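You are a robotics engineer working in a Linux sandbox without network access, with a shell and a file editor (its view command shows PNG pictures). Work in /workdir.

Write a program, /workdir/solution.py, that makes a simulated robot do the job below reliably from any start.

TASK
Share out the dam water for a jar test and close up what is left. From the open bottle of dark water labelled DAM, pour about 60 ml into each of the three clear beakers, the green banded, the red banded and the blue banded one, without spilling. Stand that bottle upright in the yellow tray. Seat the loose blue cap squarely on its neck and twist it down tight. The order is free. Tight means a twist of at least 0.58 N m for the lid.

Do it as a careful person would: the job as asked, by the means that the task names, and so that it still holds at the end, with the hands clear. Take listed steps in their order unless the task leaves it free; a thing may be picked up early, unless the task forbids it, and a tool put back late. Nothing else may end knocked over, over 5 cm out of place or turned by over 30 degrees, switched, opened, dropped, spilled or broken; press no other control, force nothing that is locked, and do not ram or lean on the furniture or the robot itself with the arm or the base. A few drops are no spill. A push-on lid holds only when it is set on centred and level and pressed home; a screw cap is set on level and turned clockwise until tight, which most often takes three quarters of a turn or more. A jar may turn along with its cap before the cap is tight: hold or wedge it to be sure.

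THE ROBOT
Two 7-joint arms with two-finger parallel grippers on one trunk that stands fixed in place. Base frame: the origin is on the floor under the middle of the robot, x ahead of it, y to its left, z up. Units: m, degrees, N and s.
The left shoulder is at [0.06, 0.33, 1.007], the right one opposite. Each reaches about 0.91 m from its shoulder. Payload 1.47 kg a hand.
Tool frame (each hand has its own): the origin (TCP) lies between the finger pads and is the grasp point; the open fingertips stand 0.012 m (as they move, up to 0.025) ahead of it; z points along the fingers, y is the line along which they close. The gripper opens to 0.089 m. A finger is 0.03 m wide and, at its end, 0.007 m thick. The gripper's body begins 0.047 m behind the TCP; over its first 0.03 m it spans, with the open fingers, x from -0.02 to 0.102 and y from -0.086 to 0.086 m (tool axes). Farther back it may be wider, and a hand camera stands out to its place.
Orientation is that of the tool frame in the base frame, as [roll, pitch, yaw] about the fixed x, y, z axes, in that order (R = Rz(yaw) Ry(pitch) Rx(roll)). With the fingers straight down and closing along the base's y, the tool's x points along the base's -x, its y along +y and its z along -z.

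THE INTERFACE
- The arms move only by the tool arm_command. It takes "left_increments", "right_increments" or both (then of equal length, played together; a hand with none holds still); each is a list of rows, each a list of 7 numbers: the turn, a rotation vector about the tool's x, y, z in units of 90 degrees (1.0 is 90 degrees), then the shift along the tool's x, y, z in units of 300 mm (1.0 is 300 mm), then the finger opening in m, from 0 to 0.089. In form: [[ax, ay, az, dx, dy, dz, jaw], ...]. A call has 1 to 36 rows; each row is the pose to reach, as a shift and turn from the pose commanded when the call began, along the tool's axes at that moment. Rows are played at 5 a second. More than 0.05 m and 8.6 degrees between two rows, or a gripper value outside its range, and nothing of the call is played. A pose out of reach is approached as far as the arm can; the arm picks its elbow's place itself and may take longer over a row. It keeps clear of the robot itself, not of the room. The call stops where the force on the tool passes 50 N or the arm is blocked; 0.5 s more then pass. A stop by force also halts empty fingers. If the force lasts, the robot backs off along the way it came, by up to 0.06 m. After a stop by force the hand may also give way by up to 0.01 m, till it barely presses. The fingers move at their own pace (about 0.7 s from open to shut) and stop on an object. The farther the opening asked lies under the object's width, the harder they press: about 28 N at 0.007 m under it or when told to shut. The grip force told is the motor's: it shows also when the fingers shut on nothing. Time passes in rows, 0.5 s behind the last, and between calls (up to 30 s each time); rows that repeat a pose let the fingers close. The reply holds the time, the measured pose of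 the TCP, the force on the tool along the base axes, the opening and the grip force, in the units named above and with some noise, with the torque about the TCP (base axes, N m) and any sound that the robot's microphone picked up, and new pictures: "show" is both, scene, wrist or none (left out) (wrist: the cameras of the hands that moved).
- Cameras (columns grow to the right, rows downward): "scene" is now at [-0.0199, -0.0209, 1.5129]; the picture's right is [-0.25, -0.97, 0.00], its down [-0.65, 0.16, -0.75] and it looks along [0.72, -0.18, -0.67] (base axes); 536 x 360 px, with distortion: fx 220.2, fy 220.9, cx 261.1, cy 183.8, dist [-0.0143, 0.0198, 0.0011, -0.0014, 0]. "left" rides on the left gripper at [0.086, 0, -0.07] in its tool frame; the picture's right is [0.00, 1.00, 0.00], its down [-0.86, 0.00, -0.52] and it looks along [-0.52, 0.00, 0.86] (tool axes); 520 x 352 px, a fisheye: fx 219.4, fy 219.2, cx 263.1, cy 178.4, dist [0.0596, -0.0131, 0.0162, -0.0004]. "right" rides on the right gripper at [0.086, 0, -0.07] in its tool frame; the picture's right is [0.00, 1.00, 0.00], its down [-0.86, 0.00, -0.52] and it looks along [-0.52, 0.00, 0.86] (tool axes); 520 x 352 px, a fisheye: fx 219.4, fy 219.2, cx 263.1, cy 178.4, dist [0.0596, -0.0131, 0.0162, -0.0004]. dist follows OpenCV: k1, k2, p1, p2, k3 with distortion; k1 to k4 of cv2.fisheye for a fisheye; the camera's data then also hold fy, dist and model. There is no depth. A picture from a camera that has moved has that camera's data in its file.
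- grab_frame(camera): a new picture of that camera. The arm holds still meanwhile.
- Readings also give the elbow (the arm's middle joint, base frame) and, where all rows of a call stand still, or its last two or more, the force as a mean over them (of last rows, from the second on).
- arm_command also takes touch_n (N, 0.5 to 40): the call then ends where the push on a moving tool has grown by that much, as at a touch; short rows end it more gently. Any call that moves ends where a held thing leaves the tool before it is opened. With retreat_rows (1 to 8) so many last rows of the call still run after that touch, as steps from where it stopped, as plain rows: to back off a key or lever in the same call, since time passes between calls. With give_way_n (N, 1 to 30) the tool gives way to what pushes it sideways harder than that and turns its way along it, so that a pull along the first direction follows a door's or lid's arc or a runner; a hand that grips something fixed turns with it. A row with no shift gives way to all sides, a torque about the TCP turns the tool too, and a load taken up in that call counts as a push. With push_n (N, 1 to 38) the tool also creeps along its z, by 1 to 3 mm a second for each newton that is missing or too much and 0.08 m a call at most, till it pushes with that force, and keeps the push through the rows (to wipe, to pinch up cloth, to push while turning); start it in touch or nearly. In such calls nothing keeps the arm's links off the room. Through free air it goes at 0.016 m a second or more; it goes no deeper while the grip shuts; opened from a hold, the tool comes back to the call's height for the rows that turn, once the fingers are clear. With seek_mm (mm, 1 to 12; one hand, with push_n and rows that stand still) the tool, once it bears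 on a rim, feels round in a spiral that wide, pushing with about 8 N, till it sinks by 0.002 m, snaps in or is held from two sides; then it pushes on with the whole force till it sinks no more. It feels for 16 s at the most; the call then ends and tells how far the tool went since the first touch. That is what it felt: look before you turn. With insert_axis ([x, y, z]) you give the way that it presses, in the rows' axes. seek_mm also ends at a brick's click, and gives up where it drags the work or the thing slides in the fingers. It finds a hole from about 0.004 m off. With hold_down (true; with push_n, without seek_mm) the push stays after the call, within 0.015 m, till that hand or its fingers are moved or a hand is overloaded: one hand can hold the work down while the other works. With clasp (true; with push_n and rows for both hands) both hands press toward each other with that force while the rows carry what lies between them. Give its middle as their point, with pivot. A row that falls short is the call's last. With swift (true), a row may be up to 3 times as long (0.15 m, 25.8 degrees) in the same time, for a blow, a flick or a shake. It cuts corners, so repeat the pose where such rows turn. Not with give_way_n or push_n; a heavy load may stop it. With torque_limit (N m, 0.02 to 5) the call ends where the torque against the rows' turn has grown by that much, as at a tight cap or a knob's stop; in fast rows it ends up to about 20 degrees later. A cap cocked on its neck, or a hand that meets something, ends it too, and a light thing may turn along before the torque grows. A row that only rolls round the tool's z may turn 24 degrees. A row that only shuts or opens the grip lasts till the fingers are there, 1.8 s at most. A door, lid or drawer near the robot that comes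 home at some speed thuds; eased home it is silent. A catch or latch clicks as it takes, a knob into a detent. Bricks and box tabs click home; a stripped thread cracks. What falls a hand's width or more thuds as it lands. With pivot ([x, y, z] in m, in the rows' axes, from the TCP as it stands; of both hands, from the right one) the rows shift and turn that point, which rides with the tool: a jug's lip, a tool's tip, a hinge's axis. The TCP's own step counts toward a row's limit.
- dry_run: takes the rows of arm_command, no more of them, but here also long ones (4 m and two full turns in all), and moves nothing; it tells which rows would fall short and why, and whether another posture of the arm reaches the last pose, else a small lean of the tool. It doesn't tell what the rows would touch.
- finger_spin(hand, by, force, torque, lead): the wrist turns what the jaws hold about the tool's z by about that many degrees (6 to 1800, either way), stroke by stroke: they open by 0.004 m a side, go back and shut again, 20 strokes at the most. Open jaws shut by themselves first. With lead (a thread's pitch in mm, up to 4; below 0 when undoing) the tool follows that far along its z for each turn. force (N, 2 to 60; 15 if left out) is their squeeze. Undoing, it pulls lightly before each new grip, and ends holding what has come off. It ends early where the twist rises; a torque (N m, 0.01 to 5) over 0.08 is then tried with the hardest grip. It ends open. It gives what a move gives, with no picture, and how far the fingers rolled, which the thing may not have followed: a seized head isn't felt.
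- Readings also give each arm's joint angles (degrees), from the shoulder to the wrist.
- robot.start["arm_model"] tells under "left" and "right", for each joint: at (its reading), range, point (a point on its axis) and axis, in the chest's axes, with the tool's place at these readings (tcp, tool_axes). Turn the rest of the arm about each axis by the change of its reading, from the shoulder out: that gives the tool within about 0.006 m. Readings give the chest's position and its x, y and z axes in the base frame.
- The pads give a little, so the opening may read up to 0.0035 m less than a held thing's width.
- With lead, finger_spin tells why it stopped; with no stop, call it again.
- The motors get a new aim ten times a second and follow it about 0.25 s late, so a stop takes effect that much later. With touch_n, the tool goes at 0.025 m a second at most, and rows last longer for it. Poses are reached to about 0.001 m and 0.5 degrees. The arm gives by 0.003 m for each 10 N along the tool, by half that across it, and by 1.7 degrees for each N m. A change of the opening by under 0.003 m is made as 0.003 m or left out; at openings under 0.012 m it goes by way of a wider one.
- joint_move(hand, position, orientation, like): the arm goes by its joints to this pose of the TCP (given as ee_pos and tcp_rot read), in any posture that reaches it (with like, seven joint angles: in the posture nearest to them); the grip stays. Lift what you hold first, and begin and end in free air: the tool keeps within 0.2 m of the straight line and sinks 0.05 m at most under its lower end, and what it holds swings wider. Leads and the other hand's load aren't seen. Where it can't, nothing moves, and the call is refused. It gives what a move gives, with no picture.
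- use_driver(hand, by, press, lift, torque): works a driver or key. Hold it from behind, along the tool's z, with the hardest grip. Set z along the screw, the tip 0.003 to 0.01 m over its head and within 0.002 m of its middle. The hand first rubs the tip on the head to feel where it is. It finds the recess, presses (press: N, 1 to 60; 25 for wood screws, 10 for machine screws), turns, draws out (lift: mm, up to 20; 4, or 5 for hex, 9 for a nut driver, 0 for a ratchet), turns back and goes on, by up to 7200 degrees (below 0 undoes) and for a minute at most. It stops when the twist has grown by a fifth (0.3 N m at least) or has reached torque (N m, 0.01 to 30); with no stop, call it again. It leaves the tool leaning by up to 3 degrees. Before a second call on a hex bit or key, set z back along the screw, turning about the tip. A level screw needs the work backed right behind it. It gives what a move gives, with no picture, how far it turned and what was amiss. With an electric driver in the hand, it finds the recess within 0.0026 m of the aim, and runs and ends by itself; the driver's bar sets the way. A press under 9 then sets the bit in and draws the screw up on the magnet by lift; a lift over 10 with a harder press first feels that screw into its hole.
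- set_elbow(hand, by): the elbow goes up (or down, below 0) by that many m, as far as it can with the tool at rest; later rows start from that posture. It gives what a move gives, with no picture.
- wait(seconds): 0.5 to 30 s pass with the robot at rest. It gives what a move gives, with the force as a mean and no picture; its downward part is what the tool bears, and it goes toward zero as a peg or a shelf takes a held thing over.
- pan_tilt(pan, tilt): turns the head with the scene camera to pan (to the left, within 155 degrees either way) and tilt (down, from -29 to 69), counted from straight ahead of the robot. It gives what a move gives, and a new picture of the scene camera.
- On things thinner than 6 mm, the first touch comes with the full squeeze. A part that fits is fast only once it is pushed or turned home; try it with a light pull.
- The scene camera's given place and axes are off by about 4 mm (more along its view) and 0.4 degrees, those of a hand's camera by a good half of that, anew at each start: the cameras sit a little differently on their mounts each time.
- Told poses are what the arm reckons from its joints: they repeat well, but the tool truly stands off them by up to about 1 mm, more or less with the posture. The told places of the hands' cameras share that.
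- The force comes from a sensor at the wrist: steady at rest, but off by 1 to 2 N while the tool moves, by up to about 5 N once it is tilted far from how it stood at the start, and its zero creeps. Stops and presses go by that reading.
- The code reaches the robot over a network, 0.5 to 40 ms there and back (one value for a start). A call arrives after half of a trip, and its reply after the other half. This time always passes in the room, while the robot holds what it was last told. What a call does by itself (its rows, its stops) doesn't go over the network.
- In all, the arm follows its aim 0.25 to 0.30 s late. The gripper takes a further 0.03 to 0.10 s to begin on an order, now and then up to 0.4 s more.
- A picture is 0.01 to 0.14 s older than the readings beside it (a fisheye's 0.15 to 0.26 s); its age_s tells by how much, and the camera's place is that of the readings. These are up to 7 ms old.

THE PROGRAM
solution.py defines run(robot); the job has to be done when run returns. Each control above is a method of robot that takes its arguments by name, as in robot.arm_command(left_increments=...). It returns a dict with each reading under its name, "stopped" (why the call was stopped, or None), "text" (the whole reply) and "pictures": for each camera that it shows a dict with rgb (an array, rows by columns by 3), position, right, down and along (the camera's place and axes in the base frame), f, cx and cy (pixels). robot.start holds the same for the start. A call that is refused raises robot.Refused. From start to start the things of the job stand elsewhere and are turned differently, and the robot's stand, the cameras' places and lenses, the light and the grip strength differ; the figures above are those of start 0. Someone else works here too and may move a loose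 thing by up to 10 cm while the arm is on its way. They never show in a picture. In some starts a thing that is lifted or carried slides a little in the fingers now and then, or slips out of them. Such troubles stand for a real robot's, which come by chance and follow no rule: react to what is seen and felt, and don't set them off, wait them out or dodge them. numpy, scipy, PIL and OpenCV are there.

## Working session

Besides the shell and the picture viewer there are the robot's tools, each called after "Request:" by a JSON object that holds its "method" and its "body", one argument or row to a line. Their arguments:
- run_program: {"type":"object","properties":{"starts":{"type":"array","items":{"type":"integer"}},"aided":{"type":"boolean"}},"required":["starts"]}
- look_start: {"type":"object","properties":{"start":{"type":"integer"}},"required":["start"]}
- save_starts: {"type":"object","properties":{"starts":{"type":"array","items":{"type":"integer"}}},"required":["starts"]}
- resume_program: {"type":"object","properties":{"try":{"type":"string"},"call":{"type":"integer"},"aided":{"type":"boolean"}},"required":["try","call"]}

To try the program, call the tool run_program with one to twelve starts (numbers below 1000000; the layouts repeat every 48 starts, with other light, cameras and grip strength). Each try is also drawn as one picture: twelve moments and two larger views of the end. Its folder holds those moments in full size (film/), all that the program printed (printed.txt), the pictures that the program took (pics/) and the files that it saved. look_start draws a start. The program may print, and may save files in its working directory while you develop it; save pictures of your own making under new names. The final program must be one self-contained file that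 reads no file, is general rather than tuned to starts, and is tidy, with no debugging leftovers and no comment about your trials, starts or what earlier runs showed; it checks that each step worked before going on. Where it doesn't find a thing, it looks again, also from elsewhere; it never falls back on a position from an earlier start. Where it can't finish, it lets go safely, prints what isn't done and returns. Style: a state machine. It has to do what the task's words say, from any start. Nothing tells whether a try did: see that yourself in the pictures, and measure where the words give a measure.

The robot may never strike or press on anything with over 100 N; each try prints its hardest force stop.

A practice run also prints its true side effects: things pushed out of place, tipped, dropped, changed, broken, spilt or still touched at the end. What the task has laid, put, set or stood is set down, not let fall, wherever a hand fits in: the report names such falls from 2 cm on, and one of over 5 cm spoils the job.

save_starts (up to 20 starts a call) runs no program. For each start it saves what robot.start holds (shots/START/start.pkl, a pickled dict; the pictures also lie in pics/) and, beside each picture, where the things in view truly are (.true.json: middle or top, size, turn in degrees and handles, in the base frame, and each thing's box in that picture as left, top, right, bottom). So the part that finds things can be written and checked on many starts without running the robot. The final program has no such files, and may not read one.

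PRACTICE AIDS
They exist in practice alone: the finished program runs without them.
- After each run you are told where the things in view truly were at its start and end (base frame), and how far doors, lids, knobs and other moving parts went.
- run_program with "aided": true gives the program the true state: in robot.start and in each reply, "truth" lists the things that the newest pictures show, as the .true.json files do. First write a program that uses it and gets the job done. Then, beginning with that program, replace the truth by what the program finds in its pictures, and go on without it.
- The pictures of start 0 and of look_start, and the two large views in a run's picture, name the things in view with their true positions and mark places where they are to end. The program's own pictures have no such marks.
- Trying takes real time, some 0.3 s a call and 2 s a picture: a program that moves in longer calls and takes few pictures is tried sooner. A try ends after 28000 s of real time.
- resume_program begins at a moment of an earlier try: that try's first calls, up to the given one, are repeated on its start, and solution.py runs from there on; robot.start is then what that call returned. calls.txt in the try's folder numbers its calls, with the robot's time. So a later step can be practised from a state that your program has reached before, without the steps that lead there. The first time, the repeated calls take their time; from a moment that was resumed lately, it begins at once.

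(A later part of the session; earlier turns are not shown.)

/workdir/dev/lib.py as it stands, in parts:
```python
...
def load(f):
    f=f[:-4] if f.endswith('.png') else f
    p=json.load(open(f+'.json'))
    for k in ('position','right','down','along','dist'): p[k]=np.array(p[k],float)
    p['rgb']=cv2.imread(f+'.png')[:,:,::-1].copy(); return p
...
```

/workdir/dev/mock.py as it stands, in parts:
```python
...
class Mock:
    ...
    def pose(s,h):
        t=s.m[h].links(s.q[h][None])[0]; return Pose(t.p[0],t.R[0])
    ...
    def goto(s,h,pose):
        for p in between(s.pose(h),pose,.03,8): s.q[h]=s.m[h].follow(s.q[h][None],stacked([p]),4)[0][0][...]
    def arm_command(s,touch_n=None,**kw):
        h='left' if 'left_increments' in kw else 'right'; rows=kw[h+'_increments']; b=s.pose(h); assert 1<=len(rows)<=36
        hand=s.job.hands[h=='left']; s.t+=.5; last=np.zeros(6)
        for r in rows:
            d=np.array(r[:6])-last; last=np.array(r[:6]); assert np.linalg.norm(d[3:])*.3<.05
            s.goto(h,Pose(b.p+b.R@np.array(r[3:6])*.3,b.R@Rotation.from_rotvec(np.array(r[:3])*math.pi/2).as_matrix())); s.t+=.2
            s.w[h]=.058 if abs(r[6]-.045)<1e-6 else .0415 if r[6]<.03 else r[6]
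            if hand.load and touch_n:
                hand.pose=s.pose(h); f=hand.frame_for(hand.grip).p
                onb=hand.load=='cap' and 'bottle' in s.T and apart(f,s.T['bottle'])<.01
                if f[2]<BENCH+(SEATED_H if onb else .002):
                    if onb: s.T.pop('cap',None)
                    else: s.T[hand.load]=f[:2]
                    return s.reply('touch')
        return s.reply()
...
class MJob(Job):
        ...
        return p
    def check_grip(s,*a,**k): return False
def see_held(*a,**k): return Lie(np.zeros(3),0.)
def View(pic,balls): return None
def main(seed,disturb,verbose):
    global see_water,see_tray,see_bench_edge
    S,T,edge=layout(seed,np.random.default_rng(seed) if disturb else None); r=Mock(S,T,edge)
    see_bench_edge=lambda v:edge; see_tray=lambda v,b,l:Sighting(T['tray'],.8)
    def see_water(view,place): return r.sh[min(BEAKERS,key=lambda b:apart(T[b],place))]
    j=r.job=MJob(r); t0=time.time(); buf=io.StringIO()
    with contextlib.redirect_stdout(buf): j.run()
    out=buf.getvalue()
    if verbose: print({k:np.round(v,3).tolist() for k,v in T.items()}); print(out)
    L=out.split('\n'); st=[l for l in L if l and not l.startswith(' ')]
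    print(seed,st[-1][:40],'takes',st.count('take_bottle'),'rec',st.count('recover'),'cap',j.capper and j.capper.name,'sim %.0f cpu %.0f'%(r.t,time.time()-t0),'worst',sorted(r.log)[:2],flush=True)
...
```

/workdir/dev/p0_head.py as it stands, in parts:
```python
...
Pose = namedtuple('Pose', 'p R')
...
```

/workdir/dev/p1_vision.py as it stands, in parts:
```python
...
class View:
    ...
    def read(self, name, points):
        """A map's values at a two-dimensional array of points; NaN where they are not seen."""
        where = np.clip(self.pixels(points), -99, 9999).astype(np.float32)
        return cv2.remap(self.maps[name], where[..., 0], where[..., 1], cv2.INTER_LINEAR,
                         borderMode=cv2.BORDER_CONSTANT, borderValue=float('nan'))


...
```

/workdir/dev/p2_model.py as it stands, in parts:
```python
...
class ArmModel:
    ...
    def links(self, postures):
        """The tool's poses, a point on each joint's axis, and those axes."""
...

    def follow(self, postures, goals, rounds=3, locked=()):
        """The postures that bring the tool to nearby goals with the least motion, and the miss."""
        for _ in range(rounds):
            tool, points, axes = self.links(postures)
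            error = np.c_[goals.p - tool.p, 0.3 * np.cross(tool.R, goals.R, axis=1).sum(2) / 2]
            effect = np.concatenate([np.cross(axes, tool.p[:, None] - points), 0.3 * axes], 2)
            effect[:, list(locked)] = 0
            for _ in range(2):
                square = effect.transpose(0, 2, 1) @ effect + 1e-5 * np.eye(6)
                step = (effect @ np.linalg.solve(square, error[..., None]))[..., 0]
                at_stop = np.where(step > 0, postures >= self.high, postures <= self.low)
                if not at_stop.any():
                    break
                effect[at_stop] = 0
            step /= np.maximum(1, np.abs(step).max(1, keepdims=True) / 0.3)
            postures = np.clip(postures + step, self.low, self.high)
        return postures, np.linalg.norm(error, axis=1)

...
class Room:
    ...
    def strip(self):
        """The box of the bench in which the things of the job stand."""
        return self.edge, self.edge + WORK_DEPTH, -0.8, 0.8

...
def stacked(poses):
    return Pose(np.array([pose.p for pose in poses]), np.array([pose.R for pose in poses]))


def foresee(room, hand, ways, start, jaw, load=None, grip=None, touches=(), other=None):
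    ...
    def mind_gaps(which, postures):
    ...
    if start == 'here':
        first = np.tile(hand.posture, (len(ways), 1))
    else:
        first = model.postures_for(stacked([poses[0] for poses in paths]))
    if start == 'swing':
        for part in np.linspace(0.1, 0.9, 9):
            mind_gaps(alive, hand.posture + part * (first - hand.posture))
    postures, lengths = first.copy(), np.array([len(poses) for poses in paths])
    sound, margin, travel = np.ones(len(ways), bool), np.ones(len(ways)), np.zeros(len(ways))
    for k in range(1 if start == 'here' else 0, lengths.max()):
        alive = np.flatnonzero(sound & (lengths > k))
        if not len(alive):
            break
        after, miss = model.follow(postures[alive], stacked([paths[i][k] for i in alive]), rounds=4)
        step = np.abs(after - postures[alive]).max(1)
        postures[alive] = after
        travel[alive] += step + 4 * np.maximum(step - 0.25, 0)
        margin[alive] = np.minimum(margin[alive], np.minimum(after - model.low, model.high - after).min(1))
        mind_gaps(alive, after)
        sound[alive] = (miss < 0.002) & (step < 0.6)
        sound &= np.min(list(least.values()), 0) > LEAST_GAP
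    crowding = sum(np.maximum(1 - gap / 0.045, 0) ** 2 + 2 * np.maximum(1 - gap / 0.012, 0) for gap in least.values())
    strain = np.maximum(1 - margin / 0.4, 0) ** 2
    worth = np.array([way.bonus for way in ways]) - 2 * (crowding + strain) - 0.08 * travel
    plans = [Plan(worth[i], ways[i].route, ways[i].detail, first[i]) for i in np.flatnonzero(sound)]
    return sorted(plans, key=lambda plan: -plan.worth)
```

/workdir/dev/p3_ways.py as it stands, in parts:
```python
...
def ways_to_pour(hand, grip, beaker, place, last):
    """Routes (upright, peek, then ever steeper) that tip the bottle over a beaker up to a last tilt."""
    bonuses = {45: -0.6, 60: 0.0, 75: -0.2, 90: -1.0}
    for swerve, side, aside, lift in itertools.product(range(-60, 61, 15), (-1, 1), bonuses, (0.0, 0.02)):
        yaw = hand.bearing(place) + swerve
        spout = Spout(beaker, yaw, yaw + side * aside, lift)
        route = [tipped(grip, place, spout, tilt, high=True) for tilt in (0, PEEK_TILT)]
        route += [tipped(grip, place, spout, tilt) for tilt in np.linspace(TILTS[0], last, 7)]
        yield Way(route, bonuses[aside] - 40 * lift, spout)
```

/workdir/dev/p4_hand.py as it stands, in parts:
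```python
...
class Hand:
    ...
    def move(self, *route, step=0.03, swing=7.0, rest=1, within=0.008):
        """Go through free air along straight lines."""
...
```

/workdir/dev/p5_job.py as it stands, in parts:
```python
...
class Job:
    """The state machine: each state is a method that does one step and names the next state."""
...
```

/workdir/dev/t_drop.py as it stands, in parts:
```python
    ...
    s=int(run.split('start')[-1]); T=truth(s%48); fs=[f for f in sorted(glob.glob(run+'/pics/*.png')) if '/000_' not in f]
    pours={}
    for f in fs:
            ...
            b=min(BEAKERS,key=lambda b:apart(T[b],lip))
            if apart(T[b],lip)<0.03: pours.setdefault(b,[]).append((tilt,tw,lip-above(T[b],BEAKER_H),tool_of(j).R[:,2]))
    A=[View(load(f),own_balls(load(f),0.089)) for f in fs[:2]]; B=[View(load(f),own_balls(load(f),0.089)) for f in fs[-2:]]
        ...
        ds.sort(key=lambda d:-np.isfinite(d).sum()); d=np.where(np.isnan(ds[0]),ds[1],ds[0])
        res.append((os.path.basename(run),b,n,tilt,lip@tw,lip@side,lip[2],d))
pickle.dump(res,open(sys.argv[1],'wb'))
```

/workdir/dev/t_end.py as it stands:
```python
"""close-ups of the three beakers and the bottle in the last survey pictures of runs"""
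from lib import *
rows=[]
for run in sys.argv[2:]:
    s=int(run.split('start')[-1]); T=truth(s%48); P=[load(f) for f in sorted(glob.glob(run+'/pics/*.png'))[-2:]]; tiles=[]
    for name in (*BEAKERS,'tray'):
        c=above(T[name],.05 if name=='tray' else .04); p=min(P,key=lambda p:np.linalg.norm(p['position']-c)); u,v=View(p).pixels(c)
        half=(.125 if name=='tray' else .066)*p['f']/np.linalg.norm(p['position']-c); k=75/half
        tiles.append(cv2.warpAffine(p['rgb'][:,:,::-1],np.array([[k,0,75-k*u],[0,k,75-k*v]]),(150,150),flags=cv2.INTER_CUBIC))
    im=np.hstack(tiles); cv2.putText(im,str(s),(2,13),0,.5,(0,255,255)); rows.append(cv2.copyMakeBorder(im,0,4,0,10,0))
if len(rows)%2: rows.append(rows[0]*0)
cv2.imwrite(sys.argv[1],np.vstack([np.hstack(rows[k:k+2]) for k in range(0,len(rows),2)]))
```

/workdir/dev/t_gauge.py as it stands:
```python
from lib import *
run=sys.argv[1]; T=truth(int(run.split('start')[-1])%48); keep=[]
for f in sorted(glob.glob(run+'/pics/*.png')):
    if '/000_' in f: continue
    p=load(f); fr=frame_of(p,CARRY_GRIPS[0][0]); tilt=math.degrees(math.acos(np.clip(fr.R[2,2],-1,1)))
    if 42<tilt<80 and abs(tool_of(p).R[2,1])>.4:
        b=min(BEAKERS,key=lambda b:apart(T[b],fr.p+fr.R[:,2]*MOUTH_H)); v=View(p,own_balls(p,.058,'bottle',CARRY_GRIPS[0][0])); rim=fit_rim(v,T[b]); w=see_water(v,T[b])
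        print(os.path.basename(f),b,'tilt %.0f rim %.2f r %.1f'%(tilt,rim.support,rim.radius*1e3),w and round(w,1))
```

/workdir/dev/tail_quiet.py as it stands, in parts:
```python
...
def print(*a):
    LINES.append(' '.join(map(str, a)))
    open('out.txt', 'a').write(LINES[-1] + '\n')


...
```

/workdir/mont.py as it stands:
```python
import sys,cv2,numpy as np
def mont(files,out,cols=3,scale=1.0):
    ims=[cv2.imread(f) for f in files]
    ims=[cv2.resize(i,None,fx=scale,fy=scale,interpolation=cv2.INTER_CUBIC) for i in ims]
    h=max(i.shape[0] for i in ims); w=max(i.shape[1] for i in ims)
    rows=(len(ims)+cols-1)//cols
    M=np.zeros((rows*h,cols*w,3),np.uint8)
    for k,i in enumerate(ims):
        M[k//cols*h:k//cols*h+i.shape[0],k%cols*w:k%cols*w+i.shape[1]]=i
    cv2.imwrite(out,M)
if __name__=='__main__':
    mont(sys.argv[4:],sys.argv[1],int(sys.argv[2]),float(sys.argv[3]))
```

```bash
cd /workdir/dev; cp p2_model.py p2_v9.bak; cp p3_ways.py p3_v9.bak; cp p5_job.py p5_v9.bak; cat mall.sh; nproc
python3 - <<'E'
import re
s=open('mock.py').read()
if 'SVLOG' not in s:
    s=s.replace("""    def check_grip(s,*a,**k): return False""","""    def check_grip(s,*a,**k): return False
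    def fill(s,hand,spout):
        s.robot.sv=[]; Job.fill(s,hand,spout); sv=np.array(s.robot.sv); s.robot.sv=None
        if len(sv): print('   SVLOG',hand.name,spout.beaker,round(spout.yaw),round(spout.towards-spout.yaw),spout.lift,'sv %.3f step %.1f'%(sv[:,0].min(),sv[:,1].max()))""")
    s=s.replace("""            s.goto(h,Pose(b.p+b.R@np.array(r[3:6])*.3,b.R@Rotation.from_rotvec(np.array(r[:3])*math.pi/2).as_matrix())); s.t+=.2
""","""            q0=s.q[h]; s.goto(h,Pose(b.p+b.R@np.array(r[3:6])*.3,b.R@Rotation.from_rotvec(np.array(r[:3])*math.pi/2).as_matrix())); s.t+=.2
            if getattr(s,'sv',None) is not None and 0.3<np.linalg.norm(d[:3])*90<1.3:
                tool,points,axes=s.m[h].links(s.q[h][None]); J=np.concatenate([np.cross(axes,tool.p[:,None]-points),.3*axes],2)[0]
                F=s.pose(h).R@hand.grip.R.T
                if F[2,2]<math.cos(math.radians(52)): s.sv.append((np.linalg.svd(J)[1].min(),math.degrees(np.abs(s.q[h]-q0).max())))
""")
    s=s.replace("""    if verbose: print({k""","""    for l in out.split('\\n'):
        if 'SVLOG' in l and os.environ.get('SV'): print('#',seed,l.replace('SVLOG','').strip())
    if verbose: print({k""")
    open('mock.py','w').write(s)
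E
SV=1 python3 mock.py 22 23
```

```text
#!/bin/bash
cd /workdir/dev; python3 mock.py $1 $(seq 0 2 47) > /tmp/ma.txt 2>&1 & python3 mock.py $1 $(seq 1 2 47) > /tmp/mb.txt 2>&1; wait
cat /tmp/ma.txt /tmp/mb.txt | sort -n > /tmp/mock_all.txt; grep -c "Done" /tmp/mock_all.txt; awk '!/Done. takes [23] rec 0/ || /\[\(-([5-9]|[1-9][0-9])\./' /tmp/mock_all.txt | cut -c1-150; echo takes3: $(grep "takes 3" /tmp/mock_all.txt | cut -d' ' -f1)
2
# 22 right red -56 60 0.0 sv 0.083 step 1.2
# 22 right green -21 -60 0.0 sv 0.034 step 1.0
# 22 right blue -30 60 0.0 sv 0.081 step 1.2
22 Done. takes 2 rec 0 cap right sim 299 cpu 8 worst [(-4.7, 'bottle', 'right'), (-2.9, 'bottle', 'right')]
# 23 right green -52 60 0.0 sv 0.115 step 1.2
# 23 right red -27 -60 0.0 sv 0.046 step 1.9
# 23 right blue -4 -60 0.0 sv 0.024 step 1.0
23 Done. takes 2 rec 0 cap left sim 305 cpu 8 worst [(-4.3, 'bottle', 'right'), (-2.5, 'bottle', 'right')]
```

```bash
cd /workdir/dev; cat > svstat.py <<'E'
import numpy as np
L=[l.split() for l in open('/tmp/mock_all.txt') if l.startswith('#')]
sv=np.array([float(l[8]) for l in L]); st=np.array([float(l[10]) for l in L]); lift=np.array([float(l[6]) for l in L]); aside=np.array([abs(int(l[5])) for l in L])
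print(len(L),'pours; sv<.02 %d <.03 %d <.04 %d <.05 %d'%tuple((sv<t).sum() for t in (.02,.03,.04,.05)),'step>2.5 %d >4 %d'%((st>2.5).sum(),(st>4).sum()),'lifted',(lift>0).sum(),'aside',dict(zip(*[x.tolist() for x in np.unique(aside,return_counts=True)])))
for l in L:
    if float(l[8])<.03 or float(l[10])>3: print(' '.join(l))
E
sed -i "s|awk '!/Done|awk '!/^#/ \&\& (!/Done|; s|(-(\[5-9\]|(-([5-9]|" mall.sh; cat > mall.sh <<'E'
#!/bin/bash
export SV=1
cd /workdir/dev; python3 mock.py $1 $(seq 0 2 47) > /tmp/ma.txt 2>&1 & python3 mock.py $1 $(seq 1 2 47) > /tmp/mb.txt 2>&1; wait
cat /tmp/ma.txt /tmp/mb.txt | sort -n > /tmp/mock_all.txt; grep -c "Done" /tmp/mock_all.txt; grep -v '^#' /tmp/mock_all.txt | awk '!/Done. takes [23] rec 0/ || /\[\(-([5-9]|[1-9][0-9])\./' | cut -c1-150; echo takes3: $(grep "takes 3" /tmp/mock_all.txt | cut -d' ' -f1); python3 svstat.py
E
./mall.sh; cp /tmp/mock_all.txt /tmp/mock_v9.txt
```

```text
48
13 Done. takes 2 rec 0 cap right sim 333 cpu 8 worst [(-7.7, 'bottle', 'left'), (-2.7, 'cap', 'left')]
32 Done. takes 2 rec 0 cap left sim 298 cpu 7 worst [(-5.7, 'bottle', 'left'), (-2.9, 'cap', 'left')]
36 Done. takes 2 rec 0 cap left sim 308 cpu 7 worst [(-6.0, 'bottle', 'right'), (-3.2, 'cap', 'left')]
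39 Done. takes 2 rec 0 cap right sim 298 cpu 8 worst [(-10.1, 'bottle', 'right'), (-4.6, 'cap', 'right')]
41 Done. takes 2 rec 0 cap left sim 311 cpu 7 worst [(-8.9, 'bottle', 'right'), (-6.2, 'bottle', 'right')]
43 Done. takes 2 rec 0 cap right sim 298 cpu 8 worst [(-8.6, 'bottle', 'right'), (-4.7, 'cap', 'right')]
takes3: 6 11 24 27 33
144 pours; sv<.02 3 <.03 9 <.04 24 <.05 42 step>2.5 2 >4 0 lifted 28 aside {45: 4, 60: 139, 75: 1}
# 1 right green -38 -60 0.0 sv 0.026 step 1.1
# 23 right blue -4 -60 0.0 sv 0.024 step 1.0
# 31 left blue 6 60 0.0 sv 0.023 step 1.6
# 34 right red 15 60 0.0 sv 0.016 step 1.6
# 37 left blue -4 60 0.0 sv 0.027 step 1.6
# 41 right red -51 -60 0.0 sv 0.017 step 3.9
# 45 right red -44 -60 0.0 sv 0.020 step 3.7
# 46 right blue -28 -60 0.0 sv 0.022 step 1.0
# 8 right blue -4 -60 0.0 sv 0.018 step 0.9
```

```bash
cd /workdir/dev; python3 - <<'E'
s=open('p2_model.py').read()
s=s.replace('''    def follow(self, postures, goals, rounds=3, locked=()):
        """The postures that bring the tool to nearby goals with the least motion, and the miss."""
        for _ in range(rounds):
            tool, points, axes = self.links(postures)
            error = np.c_[goals.p - tool.p, 0.3 * np.cross(tool.R, goals.R, axis=1).sum(2) / 2]
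            effect = np.concatenate([np.cross(axes, tool.p[:, None] - points), 0.3 * axes], 2)
''','''    def effects(self, postures):
        """The tool's poses, and how each joint shifts and turns the tool."""
        tool, points, axes = self.links(postures)
        return tool, np.concatenate([np.cross(axes, tool.p[:, None] - points), 0.3 * axes], 2)

    def agility(self, postures):
        """The joints' effect in its weakest direction.  Where it is small, they race for a slight move."""
        return np.linalg.svd(self.effects(postures)[1], compute_uv=False)[:, -1]

    def follow(self, postures, goals, rounds=3, locked=()):
        """The postures that bring the tool to nearby goals with the least motion, and the miss."""
        for _ in range(rounds):
            tool, effect = self.effects(postures)
            error = np.c_[goals.p - tool.p, 0.3 * np.cross(tool.R, goals.R, axis=1).sum(2) / 2]
''')
s=s.replace('''    sound, margin, travel = np.ones(len(ways), bool), np.ones(len(ways)), np.zeros(len(ways))
''','''    sound, travel = np.ones(len(ways), bool), np.zeros(len(ways))
    margin, agility = np.ones(len(ways)), np.ones(len(ways))
''')
s=s.replace('''        after, miss = model.follow(postures[alive], stacked([paths[i][k] for i in alive]), rounds=4)
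''','''        goals = stacked([paths[i][k] for i in alive])
        after, miss = model.follow(postures[alive], goals, rounds=4)
''')
s=s.replace('''        mind_gaps(alive, after)
        sound[alive]''','''        if load == 'bottle':        # while it is tipped, a jerk of the arm would throw the water about
            tipping = alive[goals.R[:, 2] @ grip.R[2] < 0.7]
            if len(tipping):
                agility[tipping] = np.minimum(agility[tipping], model.agility(postures[tipping]))
        mind_gaps(alive, after)
        sound[alive]''')
s=s.replace('''    strain = np.maximum(1 - margin / 0.4, 0) ** 2
''','''    strain = np.maximum(1 - margin / 0.4, 0) ** 2 + 3 * np.maximum(1 - agility / 0.06, 0) ** 2
''')
open('p2_model.py','w').write(s)
s=open('p3_ways.py').read()
s=s.replace("bonuses[aside] - 40 * lift","bonuses[aside] - 70 * lift")
open('p3_ways.py','w').write(s)
E
./mall.sh
```

```text
48
13 Done. takes 2 rec 0 cap right sim 333 cpu 8 worst [(-7.7, 'bottle', 'left'), (-2.7, 'cap', 'left')]
19 Done. takes 2 rec 0 cap left sim 311 cpu 8 worst [(-5.2, 'bottle', 'right'), (-2.5, 'cap', 'left')]
32 Done. takes 2 rec 0 cap left sim 299 cpu 7 worst [(-5.7, 'bottle', 'left'), (-2.9, 'cap', 'left')]
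36 Done. takes 2 rec 0 cap left sim 308 cpu 7 worst [(-6.0, 'bottle', 'right'), (-3.2, 'cap', 'left')]
39 Done. takes 2 rec 0 cap right sim 298 cpu 8 worst [(-10.1, 'bottle', 'right'), (-4.6, 'cap', 'right')]
41 Done. takes 2 rec 0 cap left sim 312 cpu 8 worst [(-9.0, 'bottle', 'right'), (-6.2, 'bottle', 'right')]
43 Done. takes 2 rec 0 cap right sim 296 cpu 8 worst [(-8.5, 'bottle', 'right'), (-4.7, 'cap', 'right')]
takes3: 6 11 24 27 33
144 pours; sv<.02 0 <.03 0 <.04 0 <.05 1 step>2.5 1 >4 0 lifted 6 aside {45: 17, 60: 126, 75: 1}
```

```bash
cd /workdir/dev; sed -i 's|res.append((os.path.basename(run),b,n,tilt,lip@tw,lip@side,lip\[2\],d))|res.append((os.path.basename(run),b,n,tilt,lip@tw,lip@side,lip[2],d,asides[b]))|; s|    pours={}|    pours={}; asides={}|; s|            if apart(T\[b\],lip)<0.03: pours|            tl=fr.R.T@(tw*math.cos(math.radians(tilt))-UP*math.sin(math.radians(tilt))); asides[b]=math.degrees(math.atan2(tl[1],tl[0])) if apart(T[b],lip)<0.03 else asides.get(b)\n            if apart(T[b],lip)<0.03: pours|' t_drop.py; python3 t_drop.py /tmp/d.pkl ../runs/05[0-2]_start* ../runs/05[56]_start* ../runs/04[0-4]_start* 2>&1 | tail -3; python3 - <<'E'
import pickle,numpy as np,cv2
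from scipy import ndimage as ni
r=pickle.load(open('/tmp/d.pkl','rb'))
import collections
C=collections.Counter(); 
for x in r:
    d=np.nan_to_num(x[7]); m=ni.binary_opening(ni.gaussian_filter(d,0.8)<-0.10,iterations=1); area=m.sum()*4
    a=round(x[8]/15)*15; C[abs(a)]+=1
    try: first=open('/workdir/runs/'+x[0]+'/printed.txt').read().split('beaker has ')[1].split()[0]
    except: first='?'
    if abs(a)!=60 or (x[2]==0 and first!='?' and int(first)>16): print(x[0],x[1],x[2],'aside',a,'h %.0f'%(x[6]*1e3),'first',first if x[2]==0 else '-','dark mm2',area)
print(C)
E
```

```text
050_start3049 green 0 aside -45 h 52 first 26 dark mm2 40
050_start3054 red 0 aside 75 h 51 first 12 dark mm2 0
051_start3062 green 0 aside -60 h 51 first 19 dark mm2 0
051_start3063 red 0 aside -45 h 51 first 15 dark mm2 208
051_start3067 red 0 aside 45 h 51 first 16 dark mm2 0
052_start3076 red 0 aside -45 h 73 first 12 dark mm2 360
052_start3078 blue 0 aside -60 h 53 first 23 dark mm2 0
055_start3084 green 1 aside -45 h 45 first - dark mm2 0
055_start3094 red 0 aside -60 h 83 first 22 dark mm2 3516
056_start3095 green 0 aside -60 h 78 first 32 dark mm2 4964
056_start3097 green 0 aside -45 h 53 first 17 dark mm2 692
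056_start3102 red 0 aside 75 h 53 first 13 dark mm2 0
Counter({60: 178, 45: 6, 75: 2})
```

```bash
cd /workdir/dev; python3 - <<'E'
import pickle,numpy as np,cv2
from scipy import ndimage as ni
r=pickle.load(open('/tmp/d.pkl','rb'))
import collections
C=collections.defaultdict(list); tiles=[]
for x in r:
    d=np.nan_to_num(x[7]); m=ni.binary_opening(ni.gaussian_filter(d,0.8)<-0.10,iterations=1); area=m.sum()*4
    a=round(x[8]/15)*15
    try: first=int(open('/workdir/runs/'+x[0]+'/printed.txt').read().split('beaker has ')[1].split()[0])
    except: first=0
    if x[2]==0 and x[0]>='05': C[(a,round(x[6]*50))].append(first)
    if area>30:
        print(x[0],x[1],x[2],'aside',a,'h %.0f'%(x[6]*1e3),'first',first if x[2]==0 else '-','dark mm2',area)
        im=cv2.cvtColor(cv2.resize(np.clip(128+d*400,0,255).astype(np.uint8),None,fx=1.6,fy=1.6),cv2.COLOR_GRAY2BGR); c=im.shape[0]//2
        cv2.circle(im,(c,c),int(36/2*1.6),(0,255,0)); cv2.putText(im,f'{x[0][-4:]} {x[2]} {a}',(2,12),0,.45,(0,255,255)); tiles.append(cv2.copyMakeBorder(im,0,2,0,2,0))
for k in sorted(C): print(k,sorted(C[k]))
while len(tiles)%8: tiles.append(tiles[0]*0)
cv2.imwrite('/tmp/t.png',np.vstack([np.hstack(tiles[k:k+8]) for k in range(0,len(tiles),8)]))
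E
```

```text
050_start3047 blue 2 aside -60 h 40 first - dark mm2 484
050_start3048 red 1 aside 60 h 44 first - dark mm2 68
050_start3049 green 0 aside -45 h 52 first 26 dark mm2 40
050_start3052 blue 0 aside 60 h 51 first 12 dark mm2 712
050_start3052 red 2 aside 60 h 60 first - dark mm2 428
050_start3053 red 0 aside -60 h 71 first 12 dark mm2 428
050_start3053 blue 2 aside -60 h 41 first - dark mm2 420
050_start3054 blue 2 aside 60 h 40 first - dark mm2 2664
050_start3056 red 0 aside -60 h 71 first 14 dark mm2 76
050_start3056 blue 1 aside 60 h 46 first - dark mm2 208
050_start3058 blue 0 aside -60 h 71 first 13 dark mm2 640
050_start3058 green 1 aside -60 h 65 first - dark mm2 672
051_start3060 blue 0 aside 60 h 70 first 11 dark mm2 100
051_start3060 green 1 aside -60 h 46 first - dark mm2 80
051_start3060 red 2 aside 60 h 41 first - dark mm2 32
051_start3061 red 0 aside 60 h 71 first 13 dark mm2 32
051_start3061 blue 2 aside 60 h 40 first - dark mm2 620
051_start3062 blue 2 aside -60 h 41 first - dark mm2 428
051_start3063 red 0 aside -45 h 51 first 15 dark mm2 208
051_start3063 green 1 aside 60 h 69 first - dark mm2 188
051_start3064 red 0 aside 60 h 51 first 9 dark mm2 152
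051_start3064 blue 2 aside 60 h 40 first - dark mm2 576
051_start3066 red 0 aside 60 h 51 first 13 dark mm2 56
051_start3066 green 2 aside 60 h 61 first - dark mm2 112
051_start3067 green 1 aside -60 h 66 first - dark mm2 40
051_start3069 blue 2 aside -60 h 40 first - dark mm2 2276
051_start3070 red 0 aside 60 h 51 first 11 dark mm2 1940
051_start3070 blue 2 aside -60 h 40 first - dark mm2 708
051_start4043 green 2 aside 60 h 41 first - dark mm2 204
052_start3071 blue 0 aside -60 h 52 first 11 dark mm2 184
052_start3071 red 1 aside -60 h 46 first - dark mm2 152
052_start3073 blue 1 aside 60 h 46 first - dark mm2 1136
052_start3074 red 2 aside 60 h 40 first - dark mm2 76
052_start3076 red 0 aside -45 h 73 first 12 dark mm2 360
052_start3076 blue 1 aside 60 h 46 first - dark mm2 1924
052_start3076 green 2 aside -60 h 41 first - dark mm2 212
052_start3077 blue 2 aside -60 h 39 first - dark mm2 328
052_start3079 blue 2 aside 60 h 41 first - dark mm2 80
052_start3080 red 0 aside 60 h 73 first 10 dark mm2 2848
052_start3080 green 1 aside 60 h 66 first - dark mm2 124
052_start3080 blue 2 aside 60 h 40 first - dark mm2 384
052_start3081 green 1 aside 60 h 45 first - dark mm2 932
052_start3082 green 1 aside -60 h 46 first - dark mm2 32
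052_start3082 blue 2 aside -60 h 40 first - dark mm2 608
055_start3083 green 2 aside 60 h 41 first - dark mm2 92
055_start3084 red 0 aside -60 h 71 first 9 dark mm2 3636
055_start3084 blue 2 aside -60 h 40 first - dark mm2 100
055_start3085 green 0 aside -60 h 72 first 12 dark mm2 652
055_start3085 red 1 aside 60 h 47 first - dark mm2 84
055_start3085 blue 2 aside -60 h 60 first - dark mm2 64
055_start3086 blue 1 aside 60 h 46 first - dark mm2 52
055_start3087 blue 0 aside 60 h 52 first 11 dark mm2 80
055_start3088 green 1 aside 60 h 66 first - dark mm2 64
055_start3091 blue 0 aside 60 h 51 first 11 dark mm2 48
055_start3091 green 2 aside 60 h 61 first - dark mm2 96
055_start3094 red 0 aside -60 h 83 first 22 dark mm2 3516
055_start3094 blue 2 aside 60 h 39 first - dark mm2 1764
056_start3095 green 0 aside -60 h 78 first 32 dark mm2 4964
056_start3095 blue 2 aside 60 h 41 first - dark mm2 84
056_start3097 green 0 aside -45 h 53 first 17 dark mm2 692
056_start3097 blue 2 aside -60 h 40 first - dark mm2 572
056_start3099 green 0 aside -60 h 51 first 10 dark mm2 156
056_start3099 blue 1 aside -60 h 45 first - dark mm2 68
056_start3101 blue 1 aside 60 h 65 first - dark mm2 76
056_start3101 green 2 aside -60 h 39 first - dark mm2 88
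056_start3102 blue 2 aside -60 h 65 first - dark mm2 2820
056_start3104 blue 2 aside 60 h 38 first - dark mm2 392
056_start3105 blue 1 aside -60 h 47 first - dark mm2 320
043_start3046 blue 1 aside 60 h 45 first - dark mm2 1592
044_start3038 blue 1 aside 60 h 45 first - dark mm2 116
(-60, 3) [10, 11, 12, 15, 15, 16, 16, 19, 23]
(-60, 4) [9, 10, 11, 12, 12, 12, 12, 13, 13, 14, 15, 22, 32]
(-45, 3) [15, 17, 26]
(-45, 4) [12]
(45, 3) [16]
(60, 3) [9, 9, 10, 10, 11, 11, 11, 11, 12, 12, 12, 12, 13, 13, 13, 13, 14, 14, 14, 14, 14, 14]
(60, 4) [7, 10, 10, 10, 10, 11, 11, 11, 13]
(75, 3) [12, 13]
```

View /tmp/t.png

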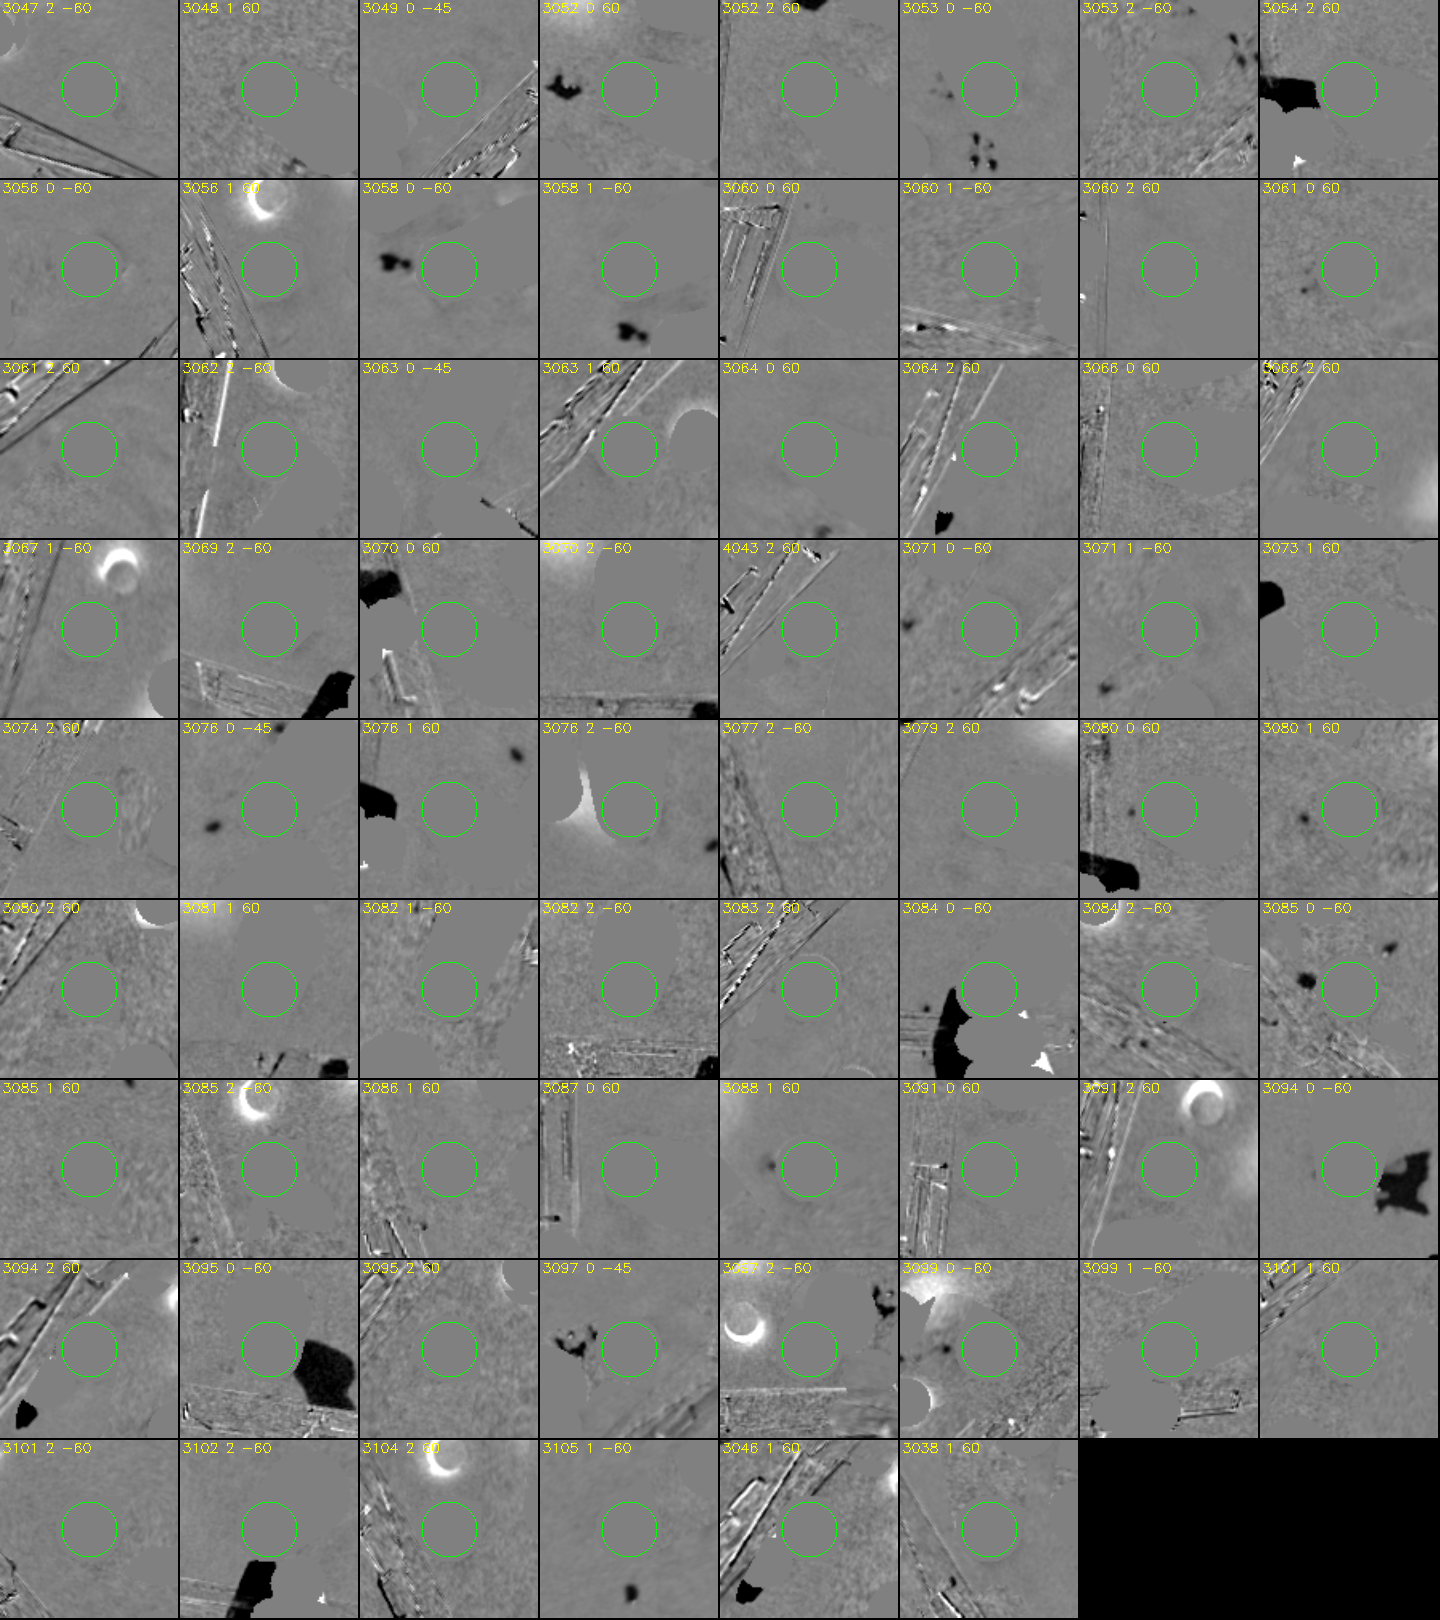

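```bash
cd /workdir; cat runs/056_start3105/printed.txt | head -40; awk '$4=="wait"' runs/056_start3105/calls.txt | tr '\n' ';'; cd dev; python3 t_gauge.py ../runs/056_start3105 2>&1 | tail -20; python3 t_end.py /tmp/end.png ../runs/056_start*
```

```text
survey
take_bottle
pour
set_down
take_bottle
  the bottle has left the right hand
recover
survey
take_bottle
pour
  the red beaker has 10 ml
  the red beaker has 53 ml
  the red beaker has 58 ml
pour
  the blue beaker has 47 ml
  the blue beaker has 61 ml
pour
  the green beaker has 66 ml
pour
set_down
take_cap
steady_bottle
seat_cap
seat_cap
tighten
  the cap bears a twist of 0.65 N m
leave_bottle
take_bottle
stand_in_tray
survey
Done.
76 120.0 s wait;78 123.4 s wait;82 130.4 s wait;84 133.8 s wait;88 139.6 s wait;90 143.1 s wait;103 162.1 s wait;105 165.5 s wait;109 171.3 s wait;111 174.7 s wait;123 194.8 s wait;125 198.2 s wait;097_right.png red tilt 56 rim 1.00 r 35.9 10.4
104_right.png red tilt 62 rim 0.97 r 36.1 53.2
111_right.png red tilt 63 rim 0.97 r 36.1 58.0
121_right.png blue tilt 62 rim 0.83 r 36.4 0.5
129_right.png blue tilt 68 rim 0.72 r 36.6 46.3
136_right.png blue tilt 70 rim 0.68 r 36.5 60.6
145_right.png green tilt 69 rim 0.61 r 36.4 0.0
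152_right.png green tilt 74 rim 0.58 r 36.6 46.5
```

View /tmp/end.png

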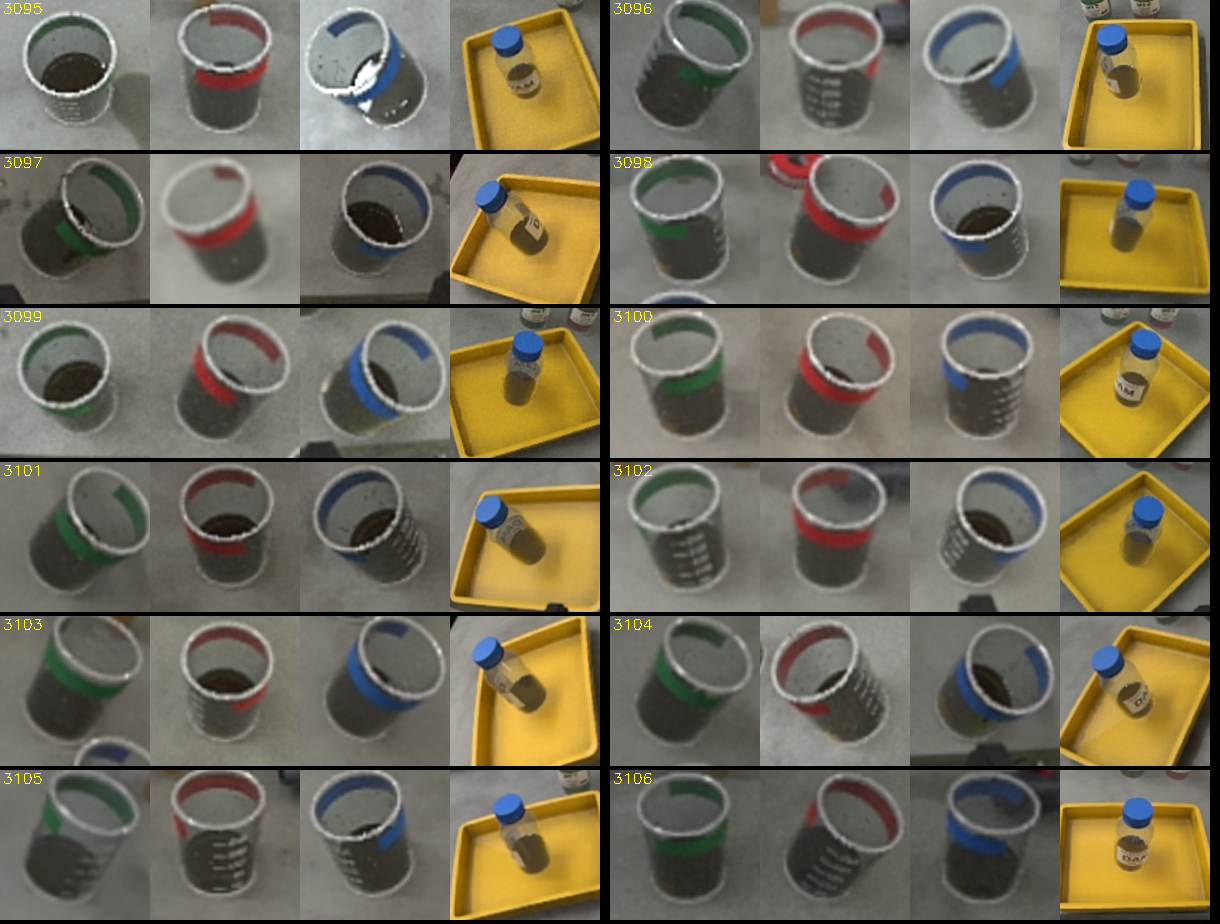

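```bash
cd /workdir/dev; cat t_gauge.py; grep -n "def see_water" -B62 -A50 p1_vision.py; cd ../runs/056_start3105/pics;  python3 /workdir/mont.py /tmp/m.png 2 1.6 145_right.png 152_right.png
```

```text
from lib import *
run=sys.argv[1]; T=truth(int(run.split('start')[-1])%48); keep=[]
for f in sorted(glob.glob(run+'/pics/*.png')):
    if '/000_' in f: continue
    p=load(f); fr=frame_of(p,CARRY_GRIPS[0][0]); tilt=math.degrees(math.acos(np.clip(fr.R[2,2],-1,1)))
    if 42<tilt<80 and abs(tool_of(p).R[2,1])>.4:
        b=min(BEAKERS,key=lambda b:apart(T[b],fr.p+fr.R[:,2]*MOUTH_H)); v=View(p,own_balls(p,.058,'bottle',CARRY_GRIPS[0][0])); rim=fit_rim(v,T[b]); w=see_water(v,T[b])
        print(os.path.basename(f),b,'tilt %.0f rim %.2f r %.1f'%(tilt,rim.support,rim.radius*1e3),w and round(w,1))
308-        fits.append((np.array([box[0] + i * cell, box[2] + j * cell, yaw]), float(score[i, j])))
309-    return max(fits, key=lambda fit: fit[1])
310-
311-
312-def see_tray(views, box, least):
313-    """A sighting of the yellow tray's middle (x, y) and turn, if enough of its area and border fit."""
314-    cell, box, votes = 0.005, np.add(box, (-0.15, 0.15, -0.15, 0.15)), 0
315-    for view in views:
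316-        yellow = np.minimum(*(view.read('yellow', grid(box, cell, h)) for h in (0.0, TRAY_H)))
317-        votes = votes + np.where(np.isnan(yellow), 0.0, np.where(yellow > 0.25, 1.0, -0.6))
318-    place, score = match_oblong(np.clip(votes, -1, 1).astype(np.float32), box, cell, TRAY_HALF, 0.02)
319-    distance = min(np.linalg.norm(above(place, 0.0) - view.eye) for view in views)
320-    return Sighting(place, score / distance) if score > least else None
321-
322-
323-def see_leaning(views, box, kind):
324-    """The frame of a bottle that has come to rest on the edge of its foot, or None.
325-
326-    Its tilted top gives only a weak mark, but one on whose place the views agree.
327-    """
328-    marks = [place for view in views for place, _ in find_marks(view, MARKS[kind], box, least=0.2, most=4)]
329-    agreeing = max(([each for each in marks if apart(each, mark) < 0.012] for mark in marks), key=len, default=[])
330-    if len(agreeing) < 3:
331-        return None
332-    (height, tall), shifts = BLUE_DRUMS[kind], np.mgrid[-14:15:2, -14:15:2, 0:1].reshape(3, -1).T / 1000
333-    best, frame = 0.35, None
334-    for towards, lean in itertools.product(range(0, 360, 10), (0, 23, 33)):
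335-        axes = turn(UP, towards) @ turn(LEFT, lean)
336-        top = above(np.mean(agreeing, 0), height * axes[2, 2] - BOTTLE_R * axes[2, 0])
337-        tops, scores = zip(*(match_drum(view, top, tall, shifts, axes) for view in views))
338-        if np.mean(scores) > best:
339-            best, frame = np.mean(scores), Pose(np.average(tops, 0, np.square(scores)) - axes[:, 2] * height, axes)
340-    return frame
341-
342-
343-def see_fallen_cap(views, box, cell, blue_beaker):
344-    """The middle (x, y) and turn of the blue oblong that most views show of a lying bottle's cap, or None."""
345-    points = grid(box, cell, BOTTLE_R)
346-    blue = np.mean([view.read('blue', points) > 0.15 for view in views], 0) > 0.55
347-    blue &= np.linalg.norm(points[..., :2] - blue_beaker, axis=-1) > BEAKER_R
348-    place, score = match_oblong(np.where(blue, 1.0, -1.0), box, cell, np.array([0.0105, CAP_R]), 0.008)
349-    return place if score > 0.45 else None
350-
351-
352-def body_contrast(view, frame):
353-    """How much the brightness varies across a bottle that is thought to lie in a frame."""
354-    along, across = np.meshgrid(np.arange(0.01, SHOULDER_H, 0.004), np.arange(-0.04, 0.041, 0.002), indexing='ij')
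355-    light = view.read('light', frame.p + np.stack([0 * along, across, along], -1) @ frame.R.T)
356-    return float(np.median(np.nan_to_num(light.std(1))))
357-
358-
359-def see_bench_edge(views):
360-    """How far ahead the bench's light top begins."""
361-    points = grid((0.42, 0.76, -0.6, 0.6), 0.004, 0.0)
362-    rise = 0
363-    for view in views:
364-        light = view.read('light', points)
365-        steps = light[4:] - light[:-4]
366-        rise = rise + np.nansum(np.clip(steps, -0.25, 0.25), 1)
367-    return float(points[2 + gaussian_filter1d(rise, 1.0).argmax(), 0, 0])
368-
369-
370:def see_water(view, place):
371-    """The millilitres in the beaker under the camera, or None if that can't be told.
372-
373-    The rim's size fixes where the beaker stands from the camera; the level is the height at
374-    which the dark water meets the wall.  A thin layer has no clear edge and goes by its shade.
375-    """
376-    rim = fit_rim(view, place)
377-    if rim.support < 0.3 or abs(rim.radius - RIM_R) > 0.004:
378-        return None
379-    foot = view.eye + (rim.centre - view.eye) * RIM_R / rim.radius - UP * RIM_H
380-    out = spokes(144)
381-    wall = foot + out * WATER_R
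382-    lever = ((wall - view.eye) * out).sum(1)
383-    floor = 1 - view.read('dark', foot + UP * 0.01 + out * np.array([0.006, 0.012, 0.018])[:, None, None])
384-    dry = 1 - view.read('dark', wall[lever > 0.03] + UP * np.array([0.045, 0.05, 0.055])[:, None, None])
385-    if np.isfinite(floor).sum() < 100 or np.isfinite(dry).sum() < 50:
386-        return None
387-    floor, dry = np.nanmedian(floor), np.nanmedian(dry)
388-    by_shade = float(100 * max(1 - floor / dry, 0) ** 2)
389-    if by_shade < THIN_LAYER:
390-        return by_shade
391-    level = 0.019
392-    for reach in (0.010, 0.002):
393-        drop = view.eye[2] - foot[2] - level
394-        offsets = trace(view, 'dark', wall + UP * level, out, reach, 0.25 * (dry - floor))
395-        fit, support = fit_offsets(np.c_[out[:, :2], lever / drop], offsets, 0.0003, (0.00005, 0.00005, 0.02))
396-        level += fit[2] / (1 + fit[2] / drop)
397-    if support < 0.35:
398-        return None
399-    by_edge = float(math.pi * WATER_R ** 2 * (level - WATER_FLOOR) * 1e6)
400-    return by_edge if by_edge > THIN_LAYER else by_shade
```

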